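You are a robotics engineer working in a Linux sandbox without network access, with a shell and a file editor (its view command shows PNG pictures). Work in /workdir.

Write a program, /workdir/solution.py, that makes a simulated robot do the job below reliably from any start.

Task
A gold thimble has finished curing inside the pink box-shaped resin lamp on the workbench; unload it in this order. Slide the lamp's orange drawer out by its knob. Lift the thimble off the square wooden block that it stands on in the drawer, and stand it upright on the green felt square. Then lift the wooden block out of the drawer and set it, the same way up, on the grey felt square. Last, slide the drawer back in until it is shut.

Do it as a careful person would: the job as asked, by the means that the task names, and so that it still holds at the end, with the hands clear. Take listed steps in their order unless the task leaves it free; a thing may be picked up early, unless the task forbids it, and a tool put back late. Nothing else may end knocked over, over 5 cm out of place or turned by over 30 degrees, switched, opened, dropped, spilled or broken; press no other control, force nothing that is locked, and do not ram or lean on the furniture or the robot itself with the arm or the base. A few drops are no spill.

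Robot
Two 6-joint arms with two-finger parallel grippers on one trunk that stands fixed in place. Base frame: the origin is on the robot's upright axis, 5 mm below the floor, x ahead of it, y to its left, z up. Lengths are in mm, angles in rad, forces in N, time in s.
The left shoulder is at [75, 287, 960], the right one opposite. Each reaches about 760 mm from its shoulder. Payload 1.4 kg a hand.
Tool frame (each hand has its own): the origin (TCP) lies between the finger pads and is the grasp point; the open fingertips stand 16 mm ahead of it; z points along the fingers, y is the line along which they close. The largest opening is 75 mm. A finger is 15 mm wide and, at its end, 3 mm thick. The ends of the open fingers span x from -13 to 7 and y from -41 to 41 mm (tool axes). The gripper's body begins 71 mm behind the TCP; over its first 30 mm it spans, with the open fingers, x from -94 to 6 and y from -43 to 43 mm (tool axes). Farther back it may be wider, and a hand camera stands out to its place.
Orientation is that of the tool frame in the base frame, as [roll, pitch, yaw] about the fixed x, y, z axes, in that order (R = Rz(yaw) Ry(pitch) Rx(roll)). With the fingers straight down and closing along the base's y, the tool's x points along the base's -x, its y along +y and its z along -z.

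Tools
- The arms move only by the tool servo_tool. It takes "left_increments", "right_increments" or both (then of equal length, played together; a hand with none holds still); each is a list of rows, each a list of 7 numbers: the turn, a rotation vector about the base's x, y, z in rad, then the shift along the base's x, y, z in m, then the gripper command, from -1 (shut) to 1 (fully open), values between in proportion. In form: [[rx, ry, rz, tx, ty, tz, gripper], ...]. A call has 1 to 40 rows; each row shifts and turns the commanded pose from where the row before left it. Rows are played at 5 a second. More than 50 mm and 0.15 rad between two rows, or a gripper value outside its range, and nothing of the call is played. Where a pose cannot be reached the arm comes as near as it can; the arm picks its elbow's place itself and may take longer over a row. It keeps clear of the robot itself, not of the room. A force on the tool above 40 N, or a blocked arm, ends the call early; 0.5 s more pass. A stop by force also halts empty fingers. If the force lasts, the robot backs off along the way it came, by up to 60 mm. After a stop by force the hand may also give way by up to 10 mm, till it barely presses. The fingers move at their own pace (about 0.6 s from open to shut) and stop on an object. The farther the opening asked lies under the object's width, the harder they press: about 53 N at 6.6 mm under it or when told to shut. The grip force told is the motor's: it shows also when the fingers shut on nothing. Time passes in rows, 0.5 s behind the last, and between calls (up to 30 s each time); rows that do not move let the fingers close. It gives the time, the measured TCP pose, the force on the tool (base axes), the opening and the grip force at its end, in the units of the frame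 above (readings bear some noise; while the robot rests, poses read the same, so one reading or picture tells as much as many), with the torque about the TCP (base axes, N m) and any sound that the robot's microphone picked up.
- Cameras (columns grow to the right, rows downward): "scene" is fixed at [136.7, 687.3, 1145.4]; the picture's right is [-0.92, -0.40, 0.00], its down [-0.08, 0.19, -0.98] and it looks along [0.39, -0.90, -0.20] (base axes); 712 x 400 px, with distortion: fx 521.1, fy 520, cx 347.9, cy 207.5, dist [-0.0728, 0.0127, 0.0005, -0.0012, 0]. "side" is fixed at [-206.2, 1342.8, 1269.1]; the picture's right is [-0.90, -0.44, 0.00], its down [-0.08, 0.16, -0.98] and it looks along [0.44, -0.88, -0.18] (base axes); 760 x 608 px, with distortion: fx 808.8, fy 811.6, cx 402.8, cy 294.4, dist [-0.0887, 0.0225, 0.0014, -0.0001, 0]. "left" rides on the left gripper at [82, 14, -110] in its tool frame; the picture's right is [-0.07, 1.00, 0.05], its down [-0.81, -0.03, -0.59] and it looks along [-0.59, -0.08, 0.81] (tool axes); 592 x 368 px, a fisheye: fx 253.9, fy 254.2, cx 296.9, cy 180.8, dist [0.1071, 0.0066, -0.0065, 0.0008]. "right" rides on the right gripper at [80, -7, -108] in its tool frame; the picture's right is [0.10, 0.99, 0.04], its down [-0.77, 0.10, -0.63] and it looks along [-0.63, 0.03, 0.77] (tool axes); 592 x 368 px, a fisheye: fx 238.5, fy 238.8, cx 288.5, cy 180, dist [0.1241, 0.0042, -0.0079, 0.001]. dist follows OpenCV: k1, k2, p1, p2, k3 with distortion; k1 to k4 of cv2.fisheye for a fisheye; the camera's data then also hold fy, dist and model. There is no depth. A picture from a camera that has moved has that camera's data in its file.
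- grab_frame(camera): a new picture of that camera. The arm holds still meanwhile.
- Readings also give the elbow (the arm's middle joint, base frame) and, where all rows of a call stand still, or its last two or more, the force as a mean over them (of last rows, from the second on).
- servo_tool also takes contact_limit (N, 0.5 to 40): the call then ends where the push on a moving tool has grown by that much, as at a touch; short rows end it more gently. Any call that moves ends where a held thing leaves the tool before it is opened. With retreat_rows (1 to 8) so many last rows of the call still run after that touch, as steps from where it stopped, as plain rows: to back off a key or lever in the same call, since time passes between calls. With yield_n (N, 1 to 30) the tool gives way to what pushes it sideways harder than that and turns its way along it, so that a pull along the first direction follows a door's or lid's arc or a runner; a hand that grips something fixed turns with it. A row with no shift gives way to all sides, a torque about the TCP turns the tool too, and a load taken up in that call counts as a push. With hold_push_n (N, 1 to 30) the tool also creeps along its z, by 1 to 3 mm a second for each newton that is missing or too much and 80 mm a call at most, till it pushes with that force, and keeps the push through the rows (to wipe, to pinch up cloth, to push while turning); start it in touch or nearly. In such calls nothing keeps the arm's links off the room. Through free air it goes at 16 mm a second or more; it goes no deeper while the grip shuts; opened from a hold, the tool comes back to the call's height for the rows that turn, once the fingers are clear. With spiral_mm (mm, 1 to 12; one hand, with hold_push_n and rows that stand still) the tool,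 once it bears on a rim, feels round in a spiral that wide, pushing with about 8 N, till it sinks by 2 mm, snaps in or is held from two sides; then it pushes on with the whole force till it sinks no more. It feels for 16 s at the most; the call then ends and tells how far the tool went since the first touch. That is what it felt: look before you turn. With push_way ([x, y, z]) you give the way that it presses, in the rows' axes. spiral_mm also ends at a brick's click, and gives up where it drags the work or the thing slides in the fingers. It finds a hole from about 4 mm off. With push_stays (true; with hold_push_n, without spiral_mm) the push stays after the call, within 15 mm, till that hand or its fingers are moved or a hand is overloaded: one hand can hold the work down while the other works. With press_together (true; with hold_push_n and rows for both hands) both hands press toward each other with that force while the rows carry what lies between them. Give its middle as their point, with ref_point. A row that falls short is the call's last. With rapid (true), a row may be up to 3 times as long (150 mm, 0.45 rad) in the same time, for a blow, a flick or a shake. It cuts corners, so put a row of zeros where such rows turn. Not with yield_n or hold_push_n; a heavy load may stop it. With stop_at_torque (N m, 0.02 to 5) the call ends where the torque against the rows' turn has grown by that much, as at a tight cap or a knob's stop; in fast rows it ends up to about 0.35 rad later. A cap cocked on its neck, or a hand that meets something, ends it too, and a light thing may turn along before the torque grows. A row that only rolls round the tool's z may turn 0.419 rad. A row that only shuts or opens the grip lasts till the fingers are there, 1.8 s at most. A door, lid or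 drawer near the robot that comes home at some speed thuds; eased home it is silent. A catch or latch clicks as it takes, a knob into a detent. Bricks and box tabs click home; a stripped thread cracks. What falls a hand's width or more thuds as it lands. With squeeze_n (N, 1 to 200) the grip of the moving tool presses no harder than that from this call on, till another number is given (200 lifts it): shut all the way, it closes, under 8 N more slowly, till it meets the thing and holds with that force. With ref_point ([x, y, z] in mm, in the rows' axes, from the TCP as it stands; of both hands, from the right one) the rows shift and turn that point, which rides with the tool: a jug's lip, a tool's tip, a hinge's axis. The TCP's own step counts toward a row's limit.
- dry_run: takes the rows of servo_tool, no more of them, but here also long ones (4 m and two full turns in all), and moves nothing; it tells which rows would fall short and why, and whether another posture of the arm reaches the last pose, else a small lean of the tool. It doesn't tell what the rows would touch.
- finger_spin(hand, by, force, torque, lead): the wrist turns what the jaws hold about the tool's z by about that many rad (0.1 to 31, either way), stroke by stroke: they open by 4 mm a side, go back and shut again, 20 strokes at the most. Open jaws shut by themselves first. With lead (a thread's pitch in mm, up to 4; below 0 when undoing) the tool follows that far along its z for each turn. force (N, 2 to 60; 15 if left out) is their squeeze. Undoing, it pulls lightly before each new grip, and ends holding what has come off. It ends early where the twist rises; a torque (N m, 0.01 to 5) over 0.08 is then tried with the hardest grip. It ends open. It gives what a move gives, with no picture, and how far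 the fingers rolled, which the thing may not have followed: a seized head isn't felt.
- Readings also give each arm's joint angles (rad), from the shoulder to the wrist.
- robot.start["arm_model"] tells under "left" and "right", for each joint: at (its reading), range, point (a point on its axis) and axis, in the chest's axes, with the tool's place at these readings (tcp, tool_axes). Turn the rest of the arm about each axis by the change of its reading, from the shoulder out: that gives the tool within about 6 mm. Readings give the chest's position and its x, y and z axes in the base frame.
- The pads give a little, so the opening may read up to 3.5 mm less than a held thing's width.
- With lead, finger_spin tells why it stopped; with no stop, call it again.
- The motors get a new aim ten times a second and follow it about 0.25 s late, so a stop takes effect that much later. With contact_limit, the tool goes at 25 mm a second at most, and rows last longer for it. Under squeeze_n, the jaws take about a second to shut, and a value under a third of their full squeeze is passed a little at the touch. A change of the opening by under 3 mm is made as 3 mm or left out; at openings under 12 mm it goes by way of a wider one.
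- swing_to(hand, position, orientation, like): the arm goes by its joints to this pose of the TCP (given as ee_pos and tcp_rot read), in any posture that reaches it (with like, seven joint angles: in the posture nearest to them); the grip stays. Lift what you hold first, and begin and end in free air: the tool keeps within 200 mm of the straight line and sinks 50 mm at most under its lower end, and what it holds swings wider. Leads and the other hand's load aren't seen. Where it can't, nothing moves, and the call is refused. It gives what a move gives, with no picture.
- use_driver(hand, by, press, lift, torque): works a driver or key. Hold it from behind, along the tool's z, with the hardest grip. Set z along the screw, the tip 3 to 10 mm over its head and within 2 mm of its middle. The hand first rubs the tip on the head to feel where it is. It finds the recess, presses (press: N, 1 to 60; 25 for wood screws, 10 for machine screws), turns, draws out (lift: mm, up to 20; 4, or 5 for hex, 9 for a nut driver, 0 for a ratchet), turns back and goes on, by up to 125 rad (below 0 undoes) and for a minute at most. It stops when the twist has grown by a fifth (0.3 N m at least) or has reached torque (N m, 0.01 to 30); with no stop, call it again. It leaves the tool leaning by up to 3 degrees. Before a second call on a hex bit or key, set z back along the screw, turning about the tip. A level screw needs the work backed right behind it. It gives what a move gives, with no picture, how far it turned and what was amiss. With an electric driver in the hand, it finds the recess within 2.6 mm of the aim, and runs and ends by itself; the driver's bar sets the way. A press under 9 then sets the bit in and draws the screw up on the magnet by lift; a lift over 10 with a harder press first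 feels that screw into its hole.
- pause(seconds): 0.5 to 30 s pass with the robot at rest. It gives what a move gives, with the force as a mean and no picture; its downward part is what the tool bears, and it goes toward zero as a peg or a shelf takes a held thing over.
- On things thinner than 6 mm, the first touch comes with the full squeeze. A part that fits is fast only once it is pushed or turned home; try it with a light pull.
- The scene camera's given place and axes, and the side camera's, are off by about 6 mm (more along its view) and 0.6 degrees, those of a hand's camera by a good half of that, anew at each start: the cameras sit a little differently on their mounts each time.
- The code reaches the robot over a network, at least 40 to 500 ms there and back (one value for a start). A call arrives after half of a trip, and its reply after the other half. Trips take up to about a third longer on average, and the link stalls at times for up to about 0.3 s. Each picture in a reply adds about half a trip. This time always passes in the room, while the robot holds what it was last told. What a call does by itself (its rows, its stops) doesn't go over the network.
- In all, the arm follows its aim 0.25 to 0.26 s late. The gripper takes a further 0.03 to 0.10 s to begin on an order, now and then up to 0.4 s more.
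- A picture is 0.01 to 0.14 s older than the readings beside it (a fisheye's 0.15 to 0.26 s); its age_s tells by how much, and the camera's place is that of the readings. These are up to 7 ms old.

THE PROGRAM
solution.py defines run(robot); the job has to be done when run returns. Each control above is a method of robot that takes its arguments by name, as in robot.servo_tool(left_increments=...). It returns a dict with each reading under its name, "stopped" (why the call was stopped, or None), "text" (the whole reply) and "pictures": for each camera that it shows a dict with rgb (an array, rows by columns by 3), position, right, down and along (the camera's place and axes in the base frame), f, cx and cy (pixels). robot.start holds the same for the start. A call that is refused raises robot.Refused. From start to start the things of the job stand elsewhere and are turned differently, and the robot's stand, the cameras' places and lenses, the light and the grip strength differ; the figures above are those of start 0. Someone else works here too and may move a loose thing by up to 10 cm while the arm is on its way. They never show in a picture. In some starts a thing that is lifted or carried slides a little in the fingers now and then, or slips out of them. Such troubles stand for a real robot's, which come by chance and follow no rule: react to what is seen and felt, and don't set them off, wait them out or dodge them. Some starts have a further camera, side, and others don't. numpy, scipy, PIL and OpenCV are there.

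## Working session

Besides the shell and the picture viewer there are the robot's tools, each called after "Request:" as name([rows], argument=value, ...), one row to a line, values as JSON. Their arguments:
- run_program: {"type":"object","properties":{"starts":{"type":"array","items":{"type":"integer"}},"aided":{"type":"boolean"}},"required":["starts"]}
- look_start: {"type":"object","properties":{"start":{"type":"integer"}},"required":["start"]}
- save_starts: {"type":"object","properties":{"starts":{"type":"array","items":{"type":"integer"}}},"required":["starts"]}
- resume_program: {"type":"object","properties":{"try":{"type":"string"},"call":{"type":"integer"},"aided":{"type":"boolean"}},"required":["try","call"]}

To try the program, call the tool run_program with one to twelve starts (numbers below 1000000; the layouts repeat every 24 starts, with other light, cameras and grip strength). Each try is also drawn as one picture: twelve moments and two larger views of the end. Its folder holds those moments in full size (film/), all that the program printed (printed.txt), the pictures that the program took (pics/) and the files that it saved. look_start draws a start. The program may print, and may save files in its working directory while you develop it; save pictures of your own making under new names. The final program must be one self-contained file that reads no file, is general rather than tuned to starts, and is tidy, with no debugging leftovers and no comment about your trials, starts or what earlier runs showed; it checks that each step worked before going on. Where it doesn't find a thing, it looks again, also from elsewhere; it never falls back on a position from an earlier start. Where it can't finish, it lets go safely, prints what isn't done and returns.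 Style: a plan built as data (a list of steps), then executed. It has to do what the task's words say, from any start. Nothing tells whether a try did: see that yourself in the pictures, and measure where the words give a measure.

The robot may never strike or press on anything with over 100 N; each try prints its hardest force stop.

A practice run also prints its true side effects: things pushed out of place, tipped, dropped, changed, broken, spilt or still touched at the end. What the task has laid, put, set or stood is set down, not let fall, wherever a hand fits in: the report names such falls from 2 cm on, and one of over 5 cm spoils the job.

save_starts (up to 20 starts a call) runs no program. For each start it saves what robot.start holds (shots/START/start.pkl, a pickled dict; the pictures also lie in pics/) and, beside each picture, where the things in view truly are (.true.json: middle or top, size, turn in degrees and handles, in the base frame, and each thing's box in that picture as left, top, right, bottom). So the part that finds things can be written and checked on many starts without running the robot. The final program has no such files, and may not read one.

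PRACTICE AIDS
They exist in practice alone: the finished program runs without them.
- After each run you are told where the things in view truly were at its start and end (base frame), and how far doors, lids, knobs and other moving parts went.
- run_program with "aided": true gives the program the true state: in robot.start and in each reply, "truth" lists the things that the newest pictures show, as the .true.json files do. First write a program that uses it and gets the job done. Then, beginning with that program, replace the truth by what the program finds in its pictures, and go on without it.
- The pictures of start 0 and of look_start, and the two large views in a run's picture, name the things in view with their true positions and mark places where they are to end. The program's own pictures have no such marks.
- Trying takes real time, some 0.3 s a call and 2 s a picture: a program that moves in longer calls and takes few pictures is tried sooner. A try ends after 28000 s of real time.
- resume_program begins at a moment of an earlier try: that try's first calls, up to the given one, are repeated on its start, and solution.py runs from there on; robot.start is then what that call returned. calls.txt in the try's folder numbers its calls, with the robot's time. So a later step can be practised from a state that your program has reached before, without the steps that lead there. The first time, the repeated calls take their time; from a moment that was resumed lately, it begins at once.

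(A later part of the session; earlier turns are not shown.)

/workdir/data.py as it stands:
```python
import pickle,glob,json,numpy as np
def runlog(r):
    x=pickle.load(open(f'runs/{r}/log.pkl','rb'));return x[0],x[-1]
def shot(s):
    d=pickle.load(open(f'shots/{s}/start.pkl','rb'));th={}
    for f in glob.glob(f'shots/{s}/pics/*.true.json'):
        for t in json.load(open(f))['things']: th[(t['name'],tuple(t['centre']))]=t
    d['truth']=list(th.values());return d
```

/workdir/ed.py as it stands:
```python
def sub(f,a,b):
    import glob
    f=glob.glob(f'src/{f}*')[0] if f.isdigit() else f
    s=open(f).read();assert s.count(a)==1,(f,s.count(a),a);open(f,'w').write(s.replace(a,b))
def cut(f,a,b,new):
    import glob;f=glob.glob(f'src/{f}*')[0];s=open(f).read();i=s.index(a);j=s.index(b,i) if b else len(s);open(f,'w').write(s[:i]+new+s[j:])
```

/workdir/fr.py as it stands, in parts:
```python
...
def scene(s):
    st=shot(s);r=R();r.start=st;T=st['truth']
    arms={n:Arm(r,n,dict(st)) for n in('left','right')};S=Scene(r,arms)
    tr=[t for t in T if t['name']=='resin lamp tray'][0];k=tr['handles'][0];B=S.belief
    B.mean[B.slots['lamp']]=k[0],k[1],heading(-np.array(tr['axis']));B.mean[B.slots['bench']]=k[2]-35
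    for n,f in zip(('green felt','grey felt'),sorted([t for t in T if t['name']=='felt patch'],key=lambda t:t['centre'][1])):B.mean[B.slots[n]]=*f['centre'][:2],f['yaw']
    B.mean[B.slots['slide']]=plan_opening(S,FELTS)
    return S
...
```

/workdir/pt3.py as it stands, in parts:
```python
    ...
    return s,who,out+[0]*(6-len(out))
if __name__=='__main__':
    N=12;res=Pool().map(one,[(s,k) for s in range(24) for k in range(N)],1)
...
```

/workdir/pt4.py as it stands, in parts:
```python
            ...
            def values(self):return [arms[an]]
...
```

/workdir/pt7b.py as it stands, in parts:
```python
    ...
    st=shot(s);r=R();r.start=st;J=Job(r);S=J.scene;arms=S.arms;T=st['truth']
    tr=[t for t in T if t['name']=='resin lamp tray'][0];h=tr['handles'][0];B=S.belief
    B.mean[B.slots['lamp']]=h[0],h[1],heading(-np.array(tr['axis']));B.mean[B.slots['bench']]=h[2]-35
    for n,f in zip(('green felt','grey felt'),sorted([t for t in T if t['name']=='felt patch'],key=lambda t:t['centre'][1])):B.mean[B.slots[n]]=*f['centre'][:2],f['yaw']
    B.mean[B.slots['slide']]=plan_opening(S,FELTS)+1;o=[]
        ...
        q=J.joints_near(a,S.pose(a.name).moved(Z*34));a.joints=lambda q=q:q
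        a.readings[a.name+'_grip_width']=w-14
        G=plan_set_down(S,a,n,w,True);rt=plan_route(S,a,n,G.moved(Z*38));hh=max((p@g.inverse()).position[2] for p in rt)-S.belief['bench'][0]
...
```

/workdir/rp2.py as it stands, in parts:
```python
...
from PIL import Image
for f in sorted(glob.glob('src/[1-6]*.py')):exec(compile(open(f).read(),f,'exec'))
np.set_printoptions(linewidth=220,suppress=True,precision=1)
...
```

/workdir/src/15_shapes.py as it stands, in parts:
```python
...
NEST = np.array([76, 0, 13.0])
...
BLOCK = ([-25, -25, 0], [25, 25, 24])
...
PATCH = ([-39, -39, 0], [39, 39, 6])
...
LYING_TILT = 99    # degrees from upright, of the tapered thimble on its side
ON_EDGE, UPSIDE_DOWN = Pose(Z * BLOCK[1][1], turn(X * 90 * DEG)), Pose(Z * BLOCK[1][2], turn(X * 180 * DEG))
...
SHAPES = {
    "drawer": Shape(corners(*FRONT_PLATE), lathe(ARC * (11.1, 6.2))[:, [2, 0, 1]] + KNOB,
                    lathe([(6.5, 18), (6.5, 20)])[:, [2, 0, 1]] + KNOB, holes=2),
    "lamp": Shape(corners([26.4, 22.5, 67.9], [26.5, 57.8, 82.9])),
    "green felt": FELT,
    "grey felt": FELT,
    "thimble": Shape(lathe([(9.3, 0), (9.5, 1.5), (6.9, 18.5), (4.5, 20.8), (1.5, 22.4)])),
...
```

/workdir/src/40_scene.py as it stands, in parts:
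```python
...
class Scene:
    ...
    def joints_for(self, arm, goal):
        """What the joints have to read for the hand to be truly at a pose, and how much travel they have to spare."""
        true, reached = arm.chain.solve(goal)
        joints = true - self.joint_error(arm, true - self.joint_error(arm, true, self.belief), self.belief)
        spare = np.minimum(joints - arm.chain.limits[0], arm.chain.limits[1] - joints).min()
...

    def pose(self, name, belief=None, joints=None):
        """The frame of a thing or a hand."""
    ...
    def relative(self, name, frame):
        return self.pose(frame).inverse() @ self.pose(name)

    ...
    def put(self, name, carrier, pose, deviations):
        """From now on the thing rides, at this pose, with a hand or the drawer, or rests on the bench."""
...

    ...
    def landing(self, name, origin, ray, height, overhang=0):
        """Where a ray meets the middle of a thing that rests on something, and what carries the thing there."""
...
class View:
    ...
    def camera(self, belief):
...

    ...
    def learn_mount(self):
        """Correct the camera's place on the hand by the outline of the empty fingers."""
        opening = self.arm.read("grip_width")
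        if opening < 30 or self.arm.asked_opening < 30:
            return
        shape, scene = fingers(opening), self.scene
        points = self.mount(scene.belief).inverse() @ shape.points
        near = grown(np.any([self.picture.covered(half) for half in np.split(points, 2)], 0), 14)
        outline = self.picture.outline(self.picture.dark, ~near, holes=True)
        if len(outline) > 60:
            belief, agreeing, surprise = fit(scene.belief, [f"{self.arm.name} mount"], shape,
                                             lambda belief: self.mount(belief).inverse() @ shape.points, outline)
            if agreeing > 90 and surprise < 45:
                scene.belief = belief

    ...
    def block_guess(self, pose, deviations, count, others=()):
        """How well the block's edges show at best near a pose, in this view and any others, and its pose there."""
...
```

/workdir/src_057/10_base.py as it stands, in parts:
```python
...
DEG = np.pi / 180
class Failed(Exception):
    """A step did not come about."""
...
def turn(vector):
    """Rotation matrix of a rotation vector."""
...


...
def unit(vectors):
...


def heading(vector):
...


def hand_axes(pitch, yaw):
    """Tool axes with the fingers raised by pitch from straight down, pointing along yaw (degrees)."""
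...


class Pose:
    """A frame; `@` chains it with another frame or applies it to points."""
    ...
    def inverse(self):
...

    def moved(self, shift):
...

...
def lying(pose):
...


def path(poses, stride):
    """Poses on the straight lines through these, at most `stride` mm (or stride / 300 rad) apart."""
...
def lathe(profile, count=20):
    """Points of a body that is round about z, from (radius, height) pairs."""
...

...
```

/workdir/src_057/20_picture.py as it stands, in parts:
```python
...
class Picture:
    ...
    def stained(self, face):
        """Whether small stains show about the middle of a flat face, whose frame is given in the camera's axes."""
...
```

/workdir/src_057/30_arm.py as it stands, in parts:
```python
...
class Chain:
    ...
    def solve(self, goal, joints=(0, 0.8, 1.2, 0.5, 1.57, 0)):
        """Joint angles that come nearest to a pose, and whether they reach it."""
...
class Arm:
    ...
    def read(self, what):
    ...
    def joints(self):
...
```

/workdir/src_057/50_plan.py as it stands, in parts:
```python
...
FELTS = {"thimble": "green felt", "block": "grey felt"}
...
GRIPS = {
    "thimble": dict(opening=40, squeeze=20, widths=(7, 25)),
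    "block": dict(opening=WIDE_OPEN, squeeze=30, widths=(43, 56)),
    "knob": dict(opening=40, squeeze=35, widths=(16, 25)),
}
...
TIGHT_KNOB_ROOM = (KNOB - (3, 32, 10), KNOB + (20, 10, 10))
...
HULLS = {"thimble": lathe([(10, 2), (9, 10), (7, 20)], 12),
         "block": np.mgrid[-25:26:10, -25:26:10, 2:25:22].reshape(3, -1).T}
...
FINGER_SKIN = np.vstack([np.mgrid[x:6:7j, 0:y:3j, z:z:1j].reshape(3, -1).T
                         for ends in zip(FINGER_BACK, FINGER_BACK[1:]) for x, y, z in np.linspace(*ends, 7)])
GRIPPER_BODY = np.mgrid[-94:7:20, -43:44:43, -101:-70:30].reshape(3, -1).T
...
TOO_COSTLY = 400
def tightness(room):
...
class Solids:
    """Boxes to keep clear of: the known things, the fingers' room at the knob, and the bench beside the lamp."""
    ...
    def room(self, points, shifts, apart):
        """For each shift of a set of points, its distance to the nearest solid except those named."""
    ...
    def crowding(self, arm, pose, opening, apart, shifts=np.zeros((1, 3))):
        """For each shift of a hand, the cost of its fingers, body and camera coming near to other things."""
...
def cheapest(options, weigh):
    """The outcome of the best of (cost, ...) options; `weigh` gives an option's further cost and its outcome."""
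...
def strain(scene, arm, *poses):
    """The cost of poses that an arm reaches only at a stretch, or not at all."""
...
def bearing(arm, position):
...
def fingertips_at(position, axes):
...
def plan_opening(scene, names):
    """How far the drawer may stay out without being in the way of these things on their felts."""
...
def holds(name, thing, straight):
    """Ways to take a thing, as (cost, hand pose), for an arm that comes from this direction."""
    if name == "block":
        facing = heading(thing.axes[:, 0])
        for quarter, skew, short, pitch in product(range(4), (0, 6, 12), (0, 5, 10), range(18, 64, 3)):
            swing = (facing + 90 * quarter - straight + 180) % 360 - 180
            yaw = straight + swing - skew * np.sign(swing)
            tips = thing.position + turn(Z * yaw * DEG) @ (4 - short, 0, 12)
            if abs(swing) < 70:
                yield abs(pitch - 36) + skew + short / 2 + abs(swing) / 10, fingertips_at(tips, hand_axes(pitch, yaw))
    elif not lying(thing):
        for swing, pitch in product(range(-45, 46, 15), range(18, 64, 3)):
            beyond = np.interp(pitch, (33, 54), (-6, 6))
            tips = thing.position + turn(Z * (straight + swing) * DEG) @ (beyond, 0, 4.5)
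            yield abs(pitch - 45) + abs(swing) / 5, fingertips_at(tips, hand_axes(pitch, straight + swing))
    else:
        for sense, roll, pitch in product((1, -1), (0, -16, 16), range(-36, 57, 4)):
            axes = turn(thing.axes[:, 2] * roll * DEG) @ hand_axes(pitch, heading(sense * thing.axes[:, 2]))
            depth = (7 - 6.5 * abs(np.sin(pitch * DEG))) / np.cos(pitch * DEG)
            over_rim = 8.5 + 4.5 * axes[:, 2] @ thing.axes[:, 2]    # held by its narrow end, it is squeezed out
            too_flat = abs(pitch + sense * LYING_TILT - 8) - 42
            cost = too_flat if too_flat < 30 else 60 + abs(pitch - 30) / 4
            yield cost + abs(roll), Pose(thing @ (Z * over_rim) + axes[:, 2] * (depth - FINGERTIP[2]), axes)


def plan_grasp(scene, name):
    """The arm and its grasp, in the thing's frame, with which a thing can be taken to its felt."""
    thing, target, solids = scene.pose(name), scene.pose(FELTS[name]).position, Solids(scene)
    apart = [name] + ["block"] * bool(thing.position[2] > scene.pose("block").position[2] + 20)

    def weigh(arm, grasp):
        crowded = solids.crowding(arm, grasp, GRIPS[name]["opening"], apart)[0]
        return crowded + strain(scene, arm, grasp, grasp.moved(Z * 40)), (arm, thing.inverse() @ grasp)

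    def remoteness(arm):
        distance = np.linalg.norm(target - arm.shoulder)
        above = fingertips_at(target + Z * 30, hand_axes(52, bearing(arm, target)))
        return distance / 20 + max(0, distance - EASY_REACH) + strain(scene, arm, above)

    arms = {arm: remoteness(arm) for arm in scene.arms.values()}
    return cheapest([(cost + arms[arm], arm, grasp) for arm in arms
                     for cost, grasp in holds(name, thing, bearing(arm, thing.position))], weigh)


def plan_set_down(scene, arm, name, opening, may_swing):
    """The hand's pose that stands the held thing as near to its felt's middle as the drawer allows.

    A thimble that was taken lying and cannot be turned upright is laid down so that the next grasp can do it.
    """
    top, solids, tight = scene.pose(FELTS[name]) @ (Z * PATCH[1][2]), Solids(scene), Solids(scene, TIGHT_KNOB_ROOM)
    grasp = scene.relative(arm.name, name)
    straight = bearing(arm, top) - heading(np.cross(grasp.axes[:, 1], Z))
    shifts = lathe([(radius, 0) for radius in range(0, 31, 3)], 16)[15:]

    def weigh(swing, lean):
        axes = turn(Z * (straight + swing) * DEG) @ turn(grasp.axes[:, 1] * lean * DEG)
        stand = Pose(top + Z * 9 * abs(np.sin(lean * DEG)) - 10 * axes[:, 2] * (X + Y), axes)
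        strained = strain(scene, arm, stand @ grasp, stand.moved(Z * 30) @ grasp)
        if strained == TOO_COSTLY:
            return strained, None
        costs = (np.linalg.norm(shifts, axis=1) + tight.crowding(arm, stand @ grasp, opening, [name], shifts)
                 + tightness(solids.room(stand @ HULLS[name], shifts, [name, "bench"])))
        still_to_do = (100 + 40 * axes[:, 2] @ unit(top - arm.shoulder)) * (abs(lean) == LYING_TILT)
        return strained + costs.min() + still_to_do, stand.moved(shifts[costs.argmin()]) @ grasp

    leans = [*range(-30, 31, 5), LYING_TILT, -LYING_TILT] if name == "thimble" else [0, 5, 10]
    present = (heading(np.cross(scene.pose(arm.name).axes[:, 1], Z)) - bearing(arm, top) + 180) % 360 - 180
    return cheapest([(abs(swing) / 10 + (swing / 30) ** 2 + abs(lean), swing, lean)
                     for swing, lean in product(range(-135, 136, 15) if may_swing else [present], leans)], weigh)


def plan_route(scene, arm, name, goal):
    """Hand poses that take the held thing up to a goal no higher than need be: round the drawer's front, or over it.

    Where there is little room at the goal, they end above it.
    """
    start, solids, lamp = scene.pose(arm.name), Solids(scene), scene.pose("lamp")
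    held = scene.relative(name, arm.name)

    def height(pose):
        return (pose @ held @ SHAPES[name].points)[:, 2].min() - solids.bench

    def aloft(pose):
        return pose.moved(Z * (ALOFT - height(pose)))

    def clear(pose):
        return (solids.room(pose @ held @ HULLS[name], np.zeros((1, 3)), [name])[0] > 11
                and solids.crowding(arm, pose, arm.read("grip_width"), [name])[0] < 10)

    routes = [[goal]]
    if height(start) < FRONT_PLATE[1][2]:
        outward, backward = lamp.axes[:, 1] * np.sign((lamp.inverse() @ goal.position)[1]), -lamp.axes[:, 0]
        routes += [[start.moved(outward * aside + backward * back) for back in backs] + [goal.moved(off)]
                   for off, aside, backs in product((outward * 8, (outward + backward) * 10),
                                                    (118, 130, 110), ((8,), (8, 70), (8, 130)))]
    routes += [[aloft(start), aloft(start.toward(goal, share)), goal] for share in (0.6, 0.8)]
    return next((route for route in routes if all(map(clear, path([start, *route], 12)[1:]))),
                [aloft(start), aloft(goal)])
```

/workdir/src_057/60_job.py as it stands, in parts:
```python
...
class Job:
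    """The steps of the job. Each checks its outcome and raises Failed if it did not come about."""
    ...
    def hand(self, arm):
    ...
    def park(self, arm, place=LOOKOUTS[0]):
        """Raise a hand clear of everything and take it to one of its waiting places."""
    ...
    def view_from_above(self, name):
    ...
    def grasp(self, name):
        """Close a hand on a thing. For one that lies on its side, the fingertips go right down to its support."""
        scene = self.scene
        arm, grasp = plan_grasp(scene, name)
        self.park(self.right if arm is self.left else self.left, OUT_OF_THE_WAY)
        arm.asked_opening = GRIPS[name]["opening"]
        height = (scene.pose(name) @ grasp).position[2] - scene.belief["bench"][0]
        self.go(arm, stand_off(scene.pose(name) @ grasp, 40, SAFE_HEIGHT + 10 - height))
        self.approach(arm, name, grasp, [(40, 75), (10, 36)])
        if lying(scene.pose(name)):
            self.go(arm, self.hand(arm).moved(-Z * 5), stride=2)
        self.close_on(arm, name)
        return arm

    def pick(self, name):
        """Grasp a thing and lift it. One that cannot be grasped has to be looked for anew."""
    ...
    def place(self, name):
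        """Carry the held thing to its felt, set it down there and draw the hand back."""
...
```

```bash
cd /workdir && cat > e3.py <<'EOF'
from ed import sub, cut
sub('50', '''    if name == "block":
        facing = heading(thing.axes[:, 0])
''', '''    facing = heading(thing.axes[:, 0])
    if name == "block" and lying(thing):
        middle = thing @ (Z * BLOCK[1][2] / 2)
        for yaw, pitch, up in product(facing + np.arange(0, 360, 90), range(-40, 65, 4), (0, 10)):
            top_ahead = round(thing.axes[:, 2] @ turn(Z * yaw * DEG) @ X)
            tilts = (90, -90) if thing.axes[2, 2] < -0.7 else (90 * top_ahead,)
            cost = min(abs(pitch + tilt / 2 - 10) if tilt else 100 + abs(pitch - 36) for tilt in tilts)
            if up == 0 or len(tilts) == 1:
                yield cost + up / 2, fingertips_at(middle + Z * up, hand_axes(pitch, yaw))
    elif name == "block":
''')
cut('50', 'def plan_set_down', 'def plan_route', '''def stances(name, taken, hinge):
    """Ways to put a thing down that was taken in this pose, as (cost, its axes), by leaning it about a hinge in it."""
    rest = np.eye(3)
    if name == "thimble":
        leans = [(abs(lean), lean) for lean in range(-30, 31, 5)] + [(200, LYING_TILT), (200, -LYING_TILT)]
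    elif not lying(taken):
        leans = [(lean, lean) for lean in (0, 5, 10)]
    elif abs(hinge[2]) > 0.7:
        rest, leans = taken.axes, [(abs(lean), lean) for lean in range(-20, 21, 5)]
    else:
        leans = [(abs(lean), lean) for lean in range(-45, 46, 5)] + [(250, 180)]
        leans += [(140 + abs(off), side + off) for side in (90, -90) for off in range(-15, 16, 5)]
    return [(cost, rest @ turn(hinge * lean * DEG)) for cost, lean in leans]


def plan_set_down(scene, arm, name, taken_at, opening, may_swing):
    """The hand's pose that stands the held thing as near to its felt's middle as the drawer allows.

    A thing that was taken lying and cannot be turned upright is laid down so that the next grasp can do it.
    """
    top, solids, tight = scene.pose(FELTS[name]) @ (Z * PATCH[1][2]), Solids(scene), Solids(scene, TIGHT_KNOB_ROOM)
    grasp, shifts = scene.relative(arm.name, name), lathe([(radius, 0) for radius in range(0, 31, 3)], 16)[15:]

    def swing_of(hand):
        return (heading(np.cross(hand[:, 1], Z)) - bearing(arm, top) + 180) % 360 - 180

    def weigh(swing, stance):
        axes = turn(Z * (swing - swing_of(stance @ grasp.axes)) * DEG) @ stance
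        points = SHAPES[name].points @ axes.T
        stand = Pose(top - np.r_[points.mean(0)[:2], points[:, 2].min()], axes)
        strained = strain(scene, arm, stand @ grasp, stand.moved(Z * 30) @ grasp)
        if strained == TOO_COSTLY:
            return strained, None
        costs = (np.linalg.norm(shifts, axis=1) + tight.crowding(arm, stand @ grasp, opening, [name], shifts)
                 + tightness(solids.room(stand @ HULLS[name], shifts, [name, "bench"])))
        facing_away = 40 * axes[:, 2] @ unit(top - arm.shoulder) * lying(stand)
        return strained + costs.min() + facing_away, stand.moved(shifts[costs.argmin()]) @ grasp

    swings = range(-135, 136, 15) if may_swing else [swing_of(scene.pose(arm.name).axes)]
    return cheapest([(abs(swing) / 10 + (swing / 30) ** 2 + cost, swing, stance) for swing in swings
                     for cost, stance in stances(name, taken_at @ grasp.inverse(), grasp.axes[:, 1])], weigh)


''')
EOF
python e3.py && cat > tb1.py <<'EOF'
import sys,time
from data import *
for f in sorted(glob.glob('src/[1-6]*.py')):exec(compile(open(f).read(),f,'exec'))
np.set_printoptions(linewidth=220,suppress=True,precision=0)
class R:pass
def setup(s,slide=None):
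    st=shot(s);r=R();r.start=st;J=Job(r);S=J.scene;T=st['truth']
    tr=[t for t in T if t['name']=='resin lamp tray'][0];h=tr['handles'][0];B=S.belief
    B.mean[B.slots['lamp']]=h[0],h[1],heading(-np.array(tr['axis']));B.mean[B.slots['bench']]=h[2]-35
    for n,f in zip(('green felt','grey felt'),sorted([t for t in T if t['name']=='felt patch'],key=lambda t:t['centre'][1])):B.mean[B.slots[n]]=*f['centre'][:2],f['yaw']
    B.mean[B.slots['slide']]=slide or plan_opening(S,FELTS)
    S.put('thimble','bench',S.pose('green felt').moved(Z*6),1)
    return J,S
def hp(a,P):
    ah=unit(np.cross(P.axes[:,1],Z));return 'p%.0f/s%.0f'%(np.arctan2(P.axes[:,2]@ah,-P.axes[2,2])/DEG,(heading(ah)-bearing(a,P.position)+180)%360-180)
def chain(S,n='block'):
    r=''
    try:
      for k in range(5):
        a,g=plan_grasp(S,n);P=S.pose(n)@g;q=S.joints_for(a,P)[0];a.joints=lambda q=q:q;w=24 if abs(g.axes[2,1])>.7 else 50
        c=Solids(S).crowding(a,P,GRIPS[n]['opening'],[n])[0];S.put(n,a.name,S.pose(n),1)
        G=plan_set_down(S,a,n,P,w+14,True);B=G@g.inverse();c2=Solids(S).crowding(a,G,w+14,[n])[0]
        r+=' | %s %s c%.0f w%d > %s c%.0f tilt%.0f'%(a.name[0],hp(a,P),c,w,hp(a,G),c2,np.arccos(B.axes[2,2].clip(-1,1))/DEG)
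        m=B@(Z*12);m[2]=S.belief['bench'][0]+6;y=heading(G.axes[:,1])
        if not lying(B):break
        if B.axes[2,2]<-.7:B=Pose(m,turn(Z*y*DEG))@UPSIDE_DOWN
        else:B=Pose(m,turn(Z*(heading(B.axes[:,2])+90)*DEG))@ON_EDGE@Pose(-Z*12)
        S.put(n,'bench',B,1)
    except Failed as e:r+=' '+str(e)
    return r
if __name__=='__main__':
  for s in range(24):
    J,S=setup(s,float(sys.argv[1]));t0=time.time()
    S.put('block','bench',Pose(S.pose('grey felt').position+Z*6,turn(Z*bearing(J.left,S.pose('grey felt').position)*DEG))@UPSIDE_DOWN,1)
    print(s,S.pose('grey felt').position[:2],chain(S),'%.0fs'%(time.time()-t0),flush=True)
EOF
timeout 550 python tb1.py 0
```

```text
0 [552. 174.]  | l p52/s0 c0 w50 > p-38/s-103 c0 tilt90 | l p40/s-15 c0 w24 > p40/s0 c0 tilt90 | l p36/s0 c0 w24 > p36/s-0 c0 tilt90 | l p36/s-0 c0 w24 > p36/s-0 c0 tilt90 | l p36/s-0 c0 w24 > p36/s-0 c0 tilt90 11s
1 [424. 137.]  | l p-36/s-88 c0 w50 > p54/s-76 c0 tilt90 | r p56/s31 c0 w50 > p-34/s119 c0 tilt0 11s
2 [520.   7.]  | r p-36/s112 c0 w50 > p54/s-61 c0 tilt90 | l p28/s6 c0 w50 > p28/s-30 c0 tilt90 | l p28/s-30 c0 w50 > p28/s-30 c0 tilt90 | l p28/s-30 c0 w50 > p28/s-30 c0 tilt90 | l p28/s-30 c0 w50 > p28/s-30 c0 tilt90 58s
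3 [502.  70.]  | l p52/s0 c0 w50 > p-38/s-103 c0 tilt90 | r p36/s8 c0 w50 > p36/s30 c0 tilt90 | r p36/s30 c0 w50 > p36/s30 c0 tilt90 | r p36/s30 c0 w50 > p36/s30 c0 tilt90 | r p36/s30 c0 w50 > p36/s30 c0 tilt90 55s
4 [536.   5.]  | r p-36/s114 c0 w50 > p54/s-61 c0 tilt90 | l p32/s4 c0 w50 > p32/s-30 c0 tilt90 | l p32/s-30 c0 w50 > p32/s-30 c0 tilt90 | l p32/s-30 c0 w50 > p32/s-30 c0 tilt90 | l p32/s-30 c0 w50 > p32/s-30 c0 tilt90 58s
5 [466. 180.]  | l p52/s0 c0 w50 > p-28/s-88 c0 tilt100 | l p-20/s88 c0 w50 > p55/s-0 c0 tilt15 10s
6 [522. 219.]  | l p48/s0 c0 w50 > p-42/s-103 c0 tilt90 | l p-12/s-104 c0 w50 > p-12/s-104 c0 tilt90 | l p-12/s-104 c0 w50 > p-12/s-104 c0 tilt90 | l p-12/s-104 c0 w50 > p-12/s-104 c0 tilt90 | l p-12/s-104 c0 w50 > p-12/s-104 c0 tilt90 42s
7 [508. 184.]  | l p52/s0 c1 w50 > p-38/s103 c0 tilt90 | l p20/s-75 c0 w50 > p20/s-75 c0 tilt90 | l p20/s-75 c0 w50 > p20/s-75 c0 tilt90 | l p20/s-75 c0 w50 > p20/s-75 c0 tilt90 | l p20/s-75 c0 w50 > p20/s-75 c0 tilt90 59s
8 [510. 247.]  | l p48/s0 c0 w50 > p-42/s103 c0 tilt90 | l p-12/s104 c26 w50 > p-12/s104 c0 tilt90 | l p-12/s104 c26 w50 > p-12/s104 c0 tilt90 | l p-12/s104 c26 w50 > p-12/s104 c0 tilt90 | l p-12/s104 c26 w50 > p-12/s104 c0 tilt90 40s
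9 [438.  94.]  | l p52/s0 c1 w50 > p-38/s103 c0 tilt90 | r p56/s31 c0 w50 > p-34/s-119 c0 tilt0 9s
10 [526. 288.]  | l p48/s0 c0 w50 > p-42/s103 c0 tilt90 | l p-12/s104 c0 w50 > p-12/s104 c0 tilt90 | l p-12/s104 c0 w50 > p-12/s104 c0 tilt90 | l p-12/s104 c0 w50 > p-12/s104 c0 tilt90 | l p-12/s104 c0 w50 > p-12/s104 c0 tilt90 41s
11 [534. 200.]  | l p52/s0 c2 w50 > p-38/s-103 c0 tilt90 | l p-28/s-104 c0 w50 > p-28/s-104 c0 tilt90 | l p-28/s-104 c0 w50 > p-28/s-104 c0 tilt90 | l p-28/s-104 c0 w50 > p-28/s-104 c0 tilt90 | l p-28/s-104 c0 w50 > p-28/s-104 c0 tilt90 35s
12 [589.  60.]  | l p52/s0 c0 w50 > p-38/s-119 c0 tilt90 | l p36/s-31 c0 w24 > p36/s0 c0 tilt90 | l p36/s0 c0 w24 > p36/s0 c0 tilt90 | l p36/s0 c0 w24 > p36/s0 c0 tilt90 | l p36/s0 c0 w24 > p36/s0 c0 tilt90 14s
13 [486. 258.]  | l p48/s0 c0 w50 > p-42/s103 c0 tilt90 | l p-8/s104 c6 w50 > p-8/s-89 c0 tilt90 | l p-8/s-89 c7 w50 > p-8/s-89 c0 tilt90 | l p-8/s-89 c7 w50 > p-8/s-89 c0 tilt90 | l p-8/s-89 c7 w50 > p-8/s-89 c0 tilt90 35s
14 [540. 220.]  | l p48/s0 c0 w50 > p-42/s-103 c0 tilt90 | l p-32/s-103 c0 w50 > p-32/s-103 c0 tilt90 | l p-32/s-103 c0 w50 > p-32/s-103 c0 tilt90 | l p-32/s-103 c0 w50 > p-32/s-103 c0 tilt90 | l p-32/s-103 c0 w50 > p-32/s-103 c0 tilt90 37s
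```

```bash
cd /workdir && cat > tb2.py <<'EOF'
from tb1 import *
J,S=setup(0);a=J.left;b=S.belief['bench'][0]
sw=list(range(0,181,15))
print('    ',*['%8d'%s for s in sw])
for d in(380,420,460,500,540,580):
    o=[]
    for s in sw:
        ok=[p for p in range(-60,64,4) if strain(S,a,P:=fingertips_at(np.r_[a.shoulder[0]+d,a.shoulder[1],b+30],hand_axes(p,s)),P.moved(Z*35))<40]
        o.append('%3d..%3d'%(min(ok),max(ok)) if ok else '    -   ')
        if ok and len(ok)<(max(ok)-min(ok))/4+1:o[-1]=o[-1].replace('..','xx')
    print(d,'',*o)
print([round(min(np.linalg.norm((S.pose('grey felt').position-a.shoulder)[:2]) for a in S.arms.values())) for J,S in map(setup,range(24))])
print([S.relative('grey felt','lamp').position[:2] for J,S in map(setup,range(24))])
EOF
time python tb2.py
```

```text
            0       15       30       45       60       75       90      105      120      135      150      165      180
380    0.. 60   0.. 60   0.. 60   0.. 60  -4.. 60 -12.. 60 -36.. 36 -60.. 16 -60.. -8     -        -        -        -   
420    8.. 60   8.. 60   4.. 60   4.. 60   4.. 60   4.. 60 -20.. 20 -60..  8 -60..-12     -        -        -        -   
460   12.. 60  12.. 60  12.. 60  12.. 60  16.. 60  24.. 60     -    -60.. -8 -60..-12     -        -        -        -   
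500   20.. 60  20.. 60  20.. 60  20.. 60  24.. 60     -        -    -56..-56 -60..-16     -        -        -        -   
540   28.. 60  28.. 60  28.. 60  32.. 60  40.. 60     -        -        -    -40..-28     -        -        -        -   
580   36.. 60  36.. 60  36.. 60  44.. 60  56.. 60     -        -        -    -40..-40     -        -        -        -   
[508, 399, 545, 498, 560, 423, 469, 463, 453, 430, 466, 484, 581, 428, 487, 463, 442, 469, 471, 468, 408, 574, 450, 457]
[array([-112.,  152.]), array([-161.,  142.]), array([-89., 103.]), array([-127.,  111.]), array([-99., 100.]), array([-180.,  117.]), array([-104.,  195.]), array([-145.,  141.]), array([-108.,  247.]), array([-210.,  134.]), array([-113.,  220.]), array([-129.,  178.]), array([-90., 101.]), array([-109.,  206.]), array([-122.,  234.]), array([-200.,  121.]), array([-122.,  244.]), array([-138.,  131.]), array([-118.,  201.]), array([-117.,  207.]), array([-192.,  126.]), array([-105.,   29.]), array([-163.,  115.]), array([-144.,  110.])]
real	0m17.904s
user	0m17.891s
sys	0m0.117s
```

```bash
cd /workdir && cp src_057/50_plan.py src/ && cat > e3.py <<'EOF'
from ed import sub, cut
cut('50', '''        facing = heading(thing.axes[:, 0])
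''', '    elif not lying(thing):', '''        facing, middle = heading(thing.axes[:, 0]), thing @ np.mean(BLOCK, 0)
        for quarter, skew, short, pitch in product(range(4), (0, 6, 12), (0, 5, 10), range(18, 64, 3)):
            swing = (facing + 90 * quarter - straight + 180) % 360 - 180
            yaw = straight + swing - skew * np.sign(swing)
            ahead = turn(Z * yaw * DEG) @ X
            cost = abs(pitch - 51) + 60 * round(1 + ahead @ thing.axes[:, 2]) if lying(thing) else abs(pitch - 36)
            if abs(swing) < 70:
                grasp = fingertips_at(middle + ahead * (4 - short), hand_axes(pitch, yaw))
                yield cost + skew + short / 2 + abs(swing) / 10, grasp
''')
cut('50', 'def plan_set_down', 'def plan_route', '''def plan_set_down(scene, arm, name, taken_at, opening, may_swing):
    """The hand's pose that stands the held thing as near to its felt's middle as the drawer allows.

    A thing that was taken lying and cannot be turned upright at once is laid down so that the next grasp gets further.
    """
    top, solids, tight = scene.pose(FELTS[name]) @ (Z * PATCH[1][2]), Solids(scene), Solids(scene, TIGHT_KNOB_ROOM)
    grasp, shifts = scene.relative(arm.name, name), lathe([(radius, 0) for radius in range(0, 31, 3)], 16)[15:]
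    taken = taken_at @ grasp.inverse()
    if name == "thimble":
        stance, leans = np.eye(3), [*range(-30, 31, 5), LYING_TILT, -LYING_TILT]
    elif lying(taken):
        stance, leans = taken.axes, [0, 5, 10, *range(75, 106, 5)]
    else:
        stance, leans = np.eye(3), [0, 5, 10]

    def swing_of(hand):
        return (heading(np.cross(hand[:, 1], Z)) - bearing(arm, top) + 180) % 360 - 180

    def weigh(swing, lean):
        axes = turn(Z * (swing - swing_of(stance @ grasp.axes)) * DEG) @ stance @ turn(grasp.axes[:, 1] * lean * DEG)
        points = SHAPES[name].points @ axes.T
        stand = Pose(top - np.r_[points[:, :2].mean(0), points[:, 2].min()], axes)
        strained = strain(scene, arm, stand @ grasp, stand.moved(Z * 30) @ grasp)
        if strained == TOO_COSTLY:
            return strained, None
        costs = (np.linalg.norm(shifts, axis=1) + tight.crowding(arm, stand @ grasp, opening, [name], shifts)
                 + tightness(solids.room(stand @ HULLS[name], shifts, [name, "bench"])))
        still_to_do = (175 + axes[:, 2] @ (40 * unit(top - arm.shoulder) - 100 * Z)) * lying(stand)
        return strained + costs.min() + still_to_do, stand.moved(shifts[costs.argmin()]) @ grasp

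    swings = range(-135, 136, 15) if may_swing else [swing_of(scene.pose(arm.name).axes)]
    return cheapest([(abs(swing) / 10 + (swing / 30) ** 2 + abs((lean + 45) % 90 - 45), swing, lean)
                     for swing, lean in product(swings, leans)], weigh)


''')
EOF
python e3.py && sed -i 's/B=Pose(m,turn(Z\*(heading(B.axes\[:,2\])+90)\*DEG))@ON_EDGE@Pose(-Z\*12)/B=Pose(m,turn(Z*(heading(B.axes[:,2])+90)*DEG))@ON_EDGE@Pose(-Z*12)/; s/for s in range(24):/for s in range(int(sys.argv[2]),24,2):/' tb1.py && (timeout 550 python tb1.py 0 0 > o0.txt & timeout 550 python tb1.py 0 1 > o1.txt; wait; sort -n o0.txt o1.txt | sed 's/ c0//g; s/ w50//g')
```

```text
0 [552. 174.]  | l p51/s0 > p-44/s-103 tilt85 | l p51/s-15 w24 > p51/s60 tilt90 | l p51/s-30 > p-39/s-103 tilt0 13s
1 [424. 137.]  | l p51/s0 > p-39/s-88 tilt90 | l p51/s-0 w24 > p51/s76 tilt90 | l p51/s-15 > p-39/s-88 tilt0 17s
2 [520.   7.]  | l p51/s0 > p-44/s-119 tilt85 | l p51/s-31 w24 > p51/s60 c1 tilt90 | l p51/s-30 > p-39/s-119 tilt0 12s
3 [502.  70.]  | l p51/s0 > p-44/s-103 tilt85 | l p51/s-15 w24 > p51/s76 tilt90 | l p51/s-15 > p-39/s-103 tilt0 15s
4 [536.   5.]  | l p51/s0 > p-44/s119 tilt85 | r p42/s49 c5 > p-43/s118 tilt8 8s
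5 [466. 180.]  | l p51/s0 > p-44/s-103 tilt85 | l p51/s-15 w24 > p51/s76 tilt90 | l p51/s-15 > p-39/s-103 tilt0 17s
6 [522. 219.]  | l p48/s0 > p-47/s-103 tilt85 | l p51/s-15 w24 > p51/s76 tilt90 | l p51/s-15 > p-39/s-103 tilt0 15s
7 [508. 184.]  | l p51/s0 > p-44/s103 tilt85 | l p51/s15 w24 > p51/s-76 tilt90 | l p51/s15 > p-39/s-103 tilt0 15s
8 [510. 247.]  | l p48/s0 > p-47/s103 tilt85 | l p51/s15 w24 > p51/s-76 tilt90 | l p51/s15 > p-39/s-103 tilt0 14s
9 [438.  94.]  | l p51/s0 > p-44/s103 tilt85 | r p51/s30 > p-39/s-119 tilt0 9s
10 [526. 288.]  | l p48/s0 > p-47/s103 tilt85 | l p51/s15 w24 > p51/s-76 tilt90 | l p51/s15 > p-39/s-103 tilt0 15s
11 [534. 200.]  | l p51/s0 > p-44/s-103 tilt85 | l p51/s-15 w24 > p51/s76 tilt90 | l p51/s-15 > p-39/s-103 tilt0 14s
12 [589.  60.]  | l p51/s0 > p-44/s-119 tilt85 | l p51/s-31 w24 > p51/s45 tilt90 | l p51/s-46 c2 > p-39/s-119 tilt0 11s
13 [486. 258.]  | l p51/s0 > p-44/s-103 tilt85 | l p51/s-15 w24 > p51/s76 tilt90 | l p51/s-15 > p-39/s-103 tilt0 16s
14 [540. 220.]  | l p48/s0 > p-47/s-103 tilt85 | l p51/s-15 w24 > p51/s76 tilt90 | l p51/s-15 > p-39/s-103 tilt0 14s
15 [463.  72.]  | l p51/s0 > p-44/s-103 tilt85 | l p51/s-15 w24 > p51/s76 tilt90 | l p51/s-15 > p-39/s-103 tilt0 15s
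16 [497. 235.]  | l p51/s0 > p-44/s103 tilt85 | l p51/s15 w24 > p51/s-76 tilt90 | l p51/s15 > p-39/s-103 tilt0 15s
17 [483.  98.]  | l p51/s0 > p-44/s-103 tilt85 | l p51/s-15 w24 > p51/s76 tilt90 | l p51/s-15 > p-39/s-103 tilt0 15s
18 [524. 218.]  | l p51/s0 > p-44/s103 tilt85 | l p51/s15 w24 > p51/s-76 tilt90 | l p51/s15 > p-39/s-103 tilt0 15s
19 [521. 218.]  | l p48/s0 > p-47/s-103 tilt85 | l p51/s-15 w24 > p51/s76 tilt90 | l p51/s-15 > p-39/s-103 tilt0 15s
20 [407.  85.]  | l p51/s0 > p-44/s103 tilt85 | r p51/s25 > p-39/s103 tilt0 9s
21 [549.   0.]  | l p51/s0 > p-44/s-118 tilt85 | l p51/s-29 w24 > p51/s44 c175 tilt90 | l p57/s-35 c7 > p-38/s-120 tilt13 12s
22 [487. 158.]  | l p51/s0 > p-44/s-103 tilt85 | l p51/s-15 w24 > p51/s76 tilt90 | l p51/s-15 > p-39/s-103 tilt0 16s
23 [485. 131.]  | l p51/s0 > p-44/s-103 tilt85 | l p51/s-15 w24 > p51/s76 tilt90 | l p51/s-15 > p-39/s-103 tilt0 14s
```

```bash
cd /workdir && cat > e4.py <<'EOF'
from ed import sub, cut
sub('50', 'abs(pitch - 51) + 60', 'abs(pitch - 57) + 60')
sub('50', 'widths=(7, 25)', 'widths=[(7, 25)]')
sub('50', 'widths=(43, 56)', 'widths=[(19, 28), (43, 56)]')
sub('50', 'widths=(16, 25)', 'widths=[(16, 25)]')
sub('60', '''        low, high = GRIPS[name]["widths"]
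        return low < arm.read("grip_width") < high
''', '''        return any(low < arm.read("grip_width") < high for low, high in GRIPS[name]["widths"])
''')
sub('60', 'self.rested_at, self.taken_at = None, {}', 'self.rested_at, self.taken_at, self.strayed = None, {}, set()')
sub('60', '''            return False
        scene.put(name, scene.landing(''', '''            return False
        tipped_toward = 2 * scene.pose(name).axes[:, 2] + unit(pose.position - scene.pose("drawer") @ NEST)
        if name == "block" and lying(pose) and pose.axes[:, 2] @ tipped_toward < 0:
            pose = pose @ UPSIDE_DOWN
        scene.put(name, scene.landing(''')
sub('60', '''        self.scene.lost.add(name)
        last =''', '''        self.scene.lost.add(name)
        self.strayed.add(name)
        last =''')
sub('60', '"""Close a hand on a thing. For one that lies on its side, the fingertips go right down to its support."""',
    '"""Close a hand on a thing. For a thimble on its side, the fingertips go right down to its support."""')
sub('60', '        if lying(scene.pose(name)):\n', '        if name == "thimble" and lying(scene.pose(name)):\n')
sub('60', '''            aim, goal = scene.pose(felt).position, plan_set_down(scene, arm, name, opening, from_afar).moved(Z * up)
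''', '''            aim = scene.pose(felt).position
            goal = plan_set_down(scene, arm, name, self.taken_at[name], opening, from_afar).moved(Z * up)
''')
sub('60', '''        scene.put(name, "bench", Pose(pose.position, turn(Z * heading(pose.axes[:, 0]) * DEG)), [4, 4, 2, 2, 2, 4])
''', '''        axes = pose.axes if lying(pose) else turn(Z * heading(pose.axes[:, 0]) * DEG)
        scene.put(name, "bench", Pose(pose.position, axes), [4, 4, 2, 2, 2, 4])
''')
sub('60', '''            raise Failed(f"the {name} does not stand on the {FELTS[name]}")
''', '''            raise Failed(f"the {name} does not stand on the {FELTS[name]}")
        if name == "block" and name in self.strayed:
            self.check_way_up()
''')
cut('60', '    def confirm_way_up', '    # after trouble', '')
sub('60', '''    def transfer(self, name):''', '''    def check_way_up(self):
        """See that the block's top, which bears stains of resin, is still its top."""
        scene, view = self.scene, self.view_from_above("block")
        if "block" not in view.sighted:
            scene.lost.add("block")
            raise Failed("the block is not to be seen")
        if not view.picture.stained(view.camera(scene.belief).inverse() @ scene.pose("block") @ Pose(Z * BLOCK[1][2])):
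            scene.put("block", "bench", scene.pose("block") @ UPSIDE_DOWN, [4, 4, 2, 2, 2, 4])
            raise Failed("the block is upside down")

    def transfer(self, name):''')
sub('60', '''    ("see that the block is the same way up", Job.confirm_way_up, ()),
''', '')
sub('60', 'ALOFT - scene.pose(name).position[2]', 'ALOFT - (scene.pose(name) @ SHAPES[name].points)[:, 2].min()')
sub('40', '''        foot, deviations = Pose(self.scene.landing(name, near, -Z, 1)[0]), [radius, radius, min(radius / 15, 4), 2, 2, 90]
        return [self.block_guess(pose, np.array(deviations), 400 * radius, others) for pose in (foot, foot @ ON_EDGE)]
''', '''        foot = Pose(self.scene.landing(name, near, -Z, 1)[0])
        deviations = np.array([radius, radius, min(radius / 15, 4), 2, 2, 90])
        return [self.block_guess(pose, deviations, 400 * radius, others) for pose in (foot, foot @ ON_EDGE)]
''')
EOF
python e4.py && cat > tb3.py <<'EOF'
# kinematic emulation of whole transfers, with the clearances along the true paths
from tb1 import *
class V:
    sighted=set(SHAPES)
    def shows_upright(s,n):return True
def emulate(J,S):
    Q={n:a.joints() for n,a in S.arms.items()};LOG=[]
    S.found=set(SHAPES);S.look=lambda a:V()
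    def mk(a):
        a.joints=lambda:Q[a.name];a.trim=lambda q:0
        def move(goals,stride):
            q=Q[a.name];So=Solids(S)
            for goal in goals:
                line=path([a.chain.pose(q),a.chain.pose(goal)],stride)
                for pose,blend in zip(line[1:],np.linspace(q,goal,len(line))[1:]):
                    q=a.chain.solve(Pose(pose.position,a.chain.pose(blend).axes),blend)[0];Q[a.name]=q;P=a.chain.pose(q);z=np.zeros((1,3))
                    f=FINGER_SKIN+Y*a.read('grip_width')/2;held=S.carrier['block']==a.name
                    LOG.append([So.room(P@np.vstack([f,f*(1,-1,1)]),z,['block'])[0],So.room(P@GRIPPER_BODY,z,['block']*held)[0],So.room(P@[a.camera_place],z,['block']*held)[0]-20,So.room(S.pose('block')@HULLS['block'],z,['block'])[0] if held and stride==14 else 99])
        a.move=move
        def grip(o,**k):
            a.asked_opening=o;a.readings[a.name+'_grip_width']=o or (24 if abs(S.relative(a.name,'block').axes[2,1])>.7 else 50)
        a.grip=grip
    for a in S.arms.values():mk(a);J.park(a)
    r=''
    try:
      for k in range(5):
        LOG.clear();J.pick('block');a=S.arms[S.carrier['block']];r+=' | '+a.name[0]+' '+hp(a,J.taken_at['block']);J.place('block');B=S.pose('block');S.lost.clear()
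        r+=' %s t%.0f'%(np.min(LOG,0),np.arccos(B.axes[2,2].clip(-1,1))/DEG)
        m=B@(Z*12);m[2]=S.belief['bench'][0]+6
        if not lying(B):break
        if B.axes[2,2]<-.7:B=Pose(m,turn(Z*heading(B.axes[:,0])*DEG))@UPSIDE_DOWN
        else:B=Pose(m,turn(Z*(heading(B.axes[:,2])+90)*DEG))@ON_EDGE@Pose(-Z*12)
        S.put('block','bench',B,1)
    except Failed as e:
        import traceback;r+=' '+str(e)+str([f.name for f in traceback.extract_tb(e.__traceback__)][1:])
    return r
if __name__=='__main__':
  for s in range(int(sys.argv[2]),24,2):
    J,S=setup(s);rg=np.random.default_rng(s)
    if sys.argv[1]=='u':S.put('block','bench',Pose(S.pose('grey felt').position+Z*6,turn(Z*bearing(J.left,S.pose('grey felt').position)*DEG))@UPSIDE_DOWN,1)
    else:S.put('block','bench',S.pose('drawer')@Pose((rg.uniform(30,75),rg.uniform(92,120),0),turn(Z*(180+rg.normal()*15)*DEG))@ON_EDGE@Pose(-Z*12),1)
    print(s,emulate(J,S),flush=True)
EOF
(timeout 570 python tb3.py u 0 > o0.txt & timeout 570 python tb3.py e 1 > o1.txt; wait; cat o0.txt o1.txt | sed 's/\. */ /g')
```

```text
0  | l p51/s0 [ 7 18 18 23 ] t85 | l p57/s-15 [28 49 13 35 ] t90 | l p57/s-30 [ 4 21 16 25 ] t0
2  | l p51/s-0 [ 7 18 15 -1 ] t85 | l p54/s-31 [ 6 29 18 18 ] t90 | l p54/s-30 [ 4 23 21 14 ] t0
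4  | l p51/s0 [-3 8 15 12 ] t82 | r p42/s49 [-1 11 5 21 ] t0
6  | l p48/s0 [ 0 11 21 23 ] t85 | l p54/s-15 [17 27 15 29 ] t90 | l p54/s-15 [ 4 23 18 24 ] t0
8  | l p48/s0 [ 0 11 21 23 ] t85 | l p54/s15 [21 21 16 32 ] t90 | l p54/s15 [ 4 23 19 24 ] t0
10  | l p48/s-0 [ 0 11 21 23 ] t85 | l p54/s15 [25 28 16 32 ] t90 | l p54/s15 [ 4 23 19 24 ] t0
12  | l p51/s-0 [ 7 18 18 0 ] t85 | l p57/s-31 [ 9 35 13 16 ] t90 | l p57/s-31 [ 6 20 16 14 ] t0
14  | l p48/s0 [ 0 11 20 23 ] t85 | l p54/s-15 [28 43 15 33 ] t90 | l p54/s-15 [ 4 23 18 24 ] t0
16  | l p51/s0 [ 7 18 18 23 ] t85 | l p57/s15 [28 35 12 32 ] t90 | l p57/s15 [ 4 30 15 24 ] t0
18  | l p51/s0 [ 7 18 18 23 ] t85 | l p57/s15 [28 34 13 32 ] t90 | l p57/s15 [ 4 30 16 24 ] t0
20  | l p51/s-0 [ 7 18 18 23 ] t85 | r p57/s26 [ 4 30 17 24 ] t0
22  | l p51/s0 [ 7 18 16 23 ] t85 | l p54/s-15 [28 49 18 32 ] t90 | l p54/s-15 [ 4 23 21 24 ] t0
1  | r p51/s-20 [ 4 20 24 26 ] t90 | l p57/s18 [ 4 29 16 24 ] t0
3  | l p45/s27 [-1 30 39 17 ] t90 | l p57/s-24 [ 4 30 15 24 ] t0
5  | l p54/s14 [-4 14 19 30 ] t90 | l p57/s-15 [ 4 29 18 25 ] t0
7  | l p54/s11 [-2 16 16 24 ] t90 | l p57/s-15 [ 4 30 14 24 ] t0
9  | l p45/s10 [ 4 22 38 23 ] t90 | l p57/s-27 [ 4 30 15 25 ] t0
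11  | l p39/s42 [ 2 17 52 23 ] t90 | l p57/s-15 [ 4 30 15 24 ] t0
13  | l p54/s31 [ 3 23 14 -2 ] t90 | l p54/s-15 [ 4 23 20 24 ] t0
15  | l p54/s10 [-5 13 16 29 ] t90 | l p57/s-27 [ 4 30 15 25 ] t0
17  | l p45/s12 [ 6 28 37 18 ] t90 | l p54/s-15 [ 4 23 20 24 ] t0
19  | l p51/s30 [-1 16 19 3 ] t90 | l p54/s-15 [ 4 23 17 24 ] t0
21  | l p51/s2 [-6 10 26 22 ] t90 | r p57/s-32 [ 2 43 12 12 ] t90 | l p57/s3 [ 0 18 17 15 ] t0
23  | l p54/s18 [-2 18 18 23 ] t90 | l p57/s-15 [ 4 30 17 24 ] t0
```

```bash
cd /workdir && cat > e5.py <<'EOF'
from ed import sub, cut
sub('50', '(175 + axes[:, 2] @ (40 * unit(top - arm.shoulder) - 100 * Z)) * lying(stand)', '(190 - 100 * round(axes[2, 2]) + 40 * axes[:, 2] @ unit(top - arm.shoulder)) * lying(stand)')
sub('50', '''def plan_grasp(scene, name):''', '''def opening_for(name, grasp):
    """How wide the fingers come to a thing, for a grasp in its frame."""
    return min(np.ptp(SHAPES[name].points @ grasp.axes[:, 1]) + 26, GRIPS[name]["opening"])


def plan_grasp(scene, name):''')
sub('50', '''    def weigh(arm, grasp):
        crowded = solids.crowding(arm, grasp, GRIPS[name]["opening"], apart)[0]
        return crowded + strain(scene, arm, grasp, grasp.moved(Z * 40)), (arm, thing.inverse() @ grasp)
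''', '''    def weigh(arm, pose):
        grasp = thing.inverse() @ pose
        crowded = solids.crowding(arm, pose, opening_for(name, grasp), apart)[0]
        return crowded + strain(scene, arm, pose, pose.moved(Z * 40)), (arm, grasp)
''')
sub('50', '''[(cost + arms[arm], arm, grasp) for arm in arms
                     for cost, grasp in holds''', '''[(cost + arms[arm], arm, pose) for arm in arms
                     for cost, pose in holds''')
sub('60', '''        arm.asked_opening = GRIPS[name]["opening"]
''', '''        arm.asked_opening = opening_for(name, grasp)
''')
EOF
python e5.py && cat > tb4.py <<'EOF'
import tb1,tb3
from tb3 import *
_r=Solids.room;W={}
def room(So,p,z,ap):
    r=_r(So,p,z,ap)
    if sys._getframe(1).f_code.co_name=='move' and r[0]<5:
        B=So.boxes;d=[]
        for b in B:So.boxes=[b];d.append(_r(So,p,z,ap)[0])
        So.boxes=B;k=(len(p),int(np.argmin(d)),sys._getframe(3).f_code.co_name);W[k]=min(W.get(k,9),round(r[0]))
    return r
Solids.room=room
for m,s in eval(sys.argv[1]):
    J,S=setup(s);rg=np.random.default_rng(s);W.clear()
    if m=='u':S.put('block','bench',Pose(S.pose('grey felt').position+Z*6,turn(Z*bearing(J.left,S.pose('grey felt').position)*DEG))@UPSIDE_DOWN,1)
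    else:S.put('block','bench',S.pose('drawer')@Pose((rg.uniform(30,75),rg.uniform(92,120),0),turn(Z*(180+rg.normal()*15)*DEG))@ON_EDGE@Pose(-Z*12),1)
    print(m,s,S.relative('block','lamp').position,emulate(J,S),W,flush=True)
EOF
(timeout 570 python tb4.py "[('u',2),('u',12),('u',4),('e',21)]" > o0.txt & timeout 570 python tb4.py "[('e',5),('e',13),('e',15),('e',19),('u',6)]" > o1.txt; wait; cat o0.txt o1.txt | sed 's/\. */ /g')
```

```text
u 2 [-89 103 30 ]  | l p51/s-0 [ 7 29 15 -1 ] t90 | l p54/s-31 [ 6 29 18 18 ] t90 | l p54/s-30 [ 4 23 21 14 ] t0 {(72, 4, 'place'): -1, (588, 3, 'place'): 4}
u 12 [-90 101 30 ]  | l p51/s-0 [ 8 29 18 0 ] t90 | l p57/s-31 [ 9 35 13 16 ] t90 | l p57/s-31 [ 6 20 16 14 ] t0 {(72, 4, 'place'): 0}
u 4 [-99 100 30 ]  | l p51/s0 [ 9 18 15 12 ] t88 | r p39/s50 [-2 9 9 21 ] t0 {(588, 3, 'place'): -2}
e 21 [-28 98 25 ]  | l p54/s2 [-6 10 19 21 ] t90 | l p57/s-32 [ 7 35 17 13 ] t0 {(588, 1, 'approach'): -6, (588, 1, 'settle'): -6, (588, 8, 'place'): -1}
e 5 [-35 103 25 ]  | l p54/s14 [-6 14 19 29 ] t90 | l p57/s-15 [ 4 29 18 25 ] t0 {(588, 1, 'approach'): -4, (588, 1, 'settle'): -6, (588, 3, 'place'): 4}
e 13 [-28 104 25 ]  | l p54/s31 [-4 16 14 -1 ] t90 | l p54/s-15 [ 4 23 20 24 ] t0 {(588, 1, 'approach'): -1, (588, 1, 'settle'): -4, (72, 1, 'place'): -1, (588, 3, 'place'): 4}
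e 15 [-43 104 25 ]  | l p54/s4 [-8 11 16 28 ] t90 | l p57/s-21 [ 4 30 15 24 ] t0 {(588, 1, 'approach'): -7, (588, 1, 'settle'): -8, (588, 3, 'place'): 4}
e 19 [-38 106 25 ]  | l p51/s30 [-1 16 19 3 ] t90 | l p54/s-15 [ 4 23 17 24 ] t0 {(588, 4, 'approach'): 0, (588, 4, 'settle'): -1, (588, 1, 'settle'): -1, (72, 1, 'place'): 3, (588, 3, 'place'): 4}
u 6 [-104 195 30 ]  | l p48/s0 [10 22 21 23 ] t90 | l p54/s-15 [17 27 15 29 ] t90 | l p54/s-15 [ 4 23 18 24 ] t0 {(588, 3, 'place'): 4}
```

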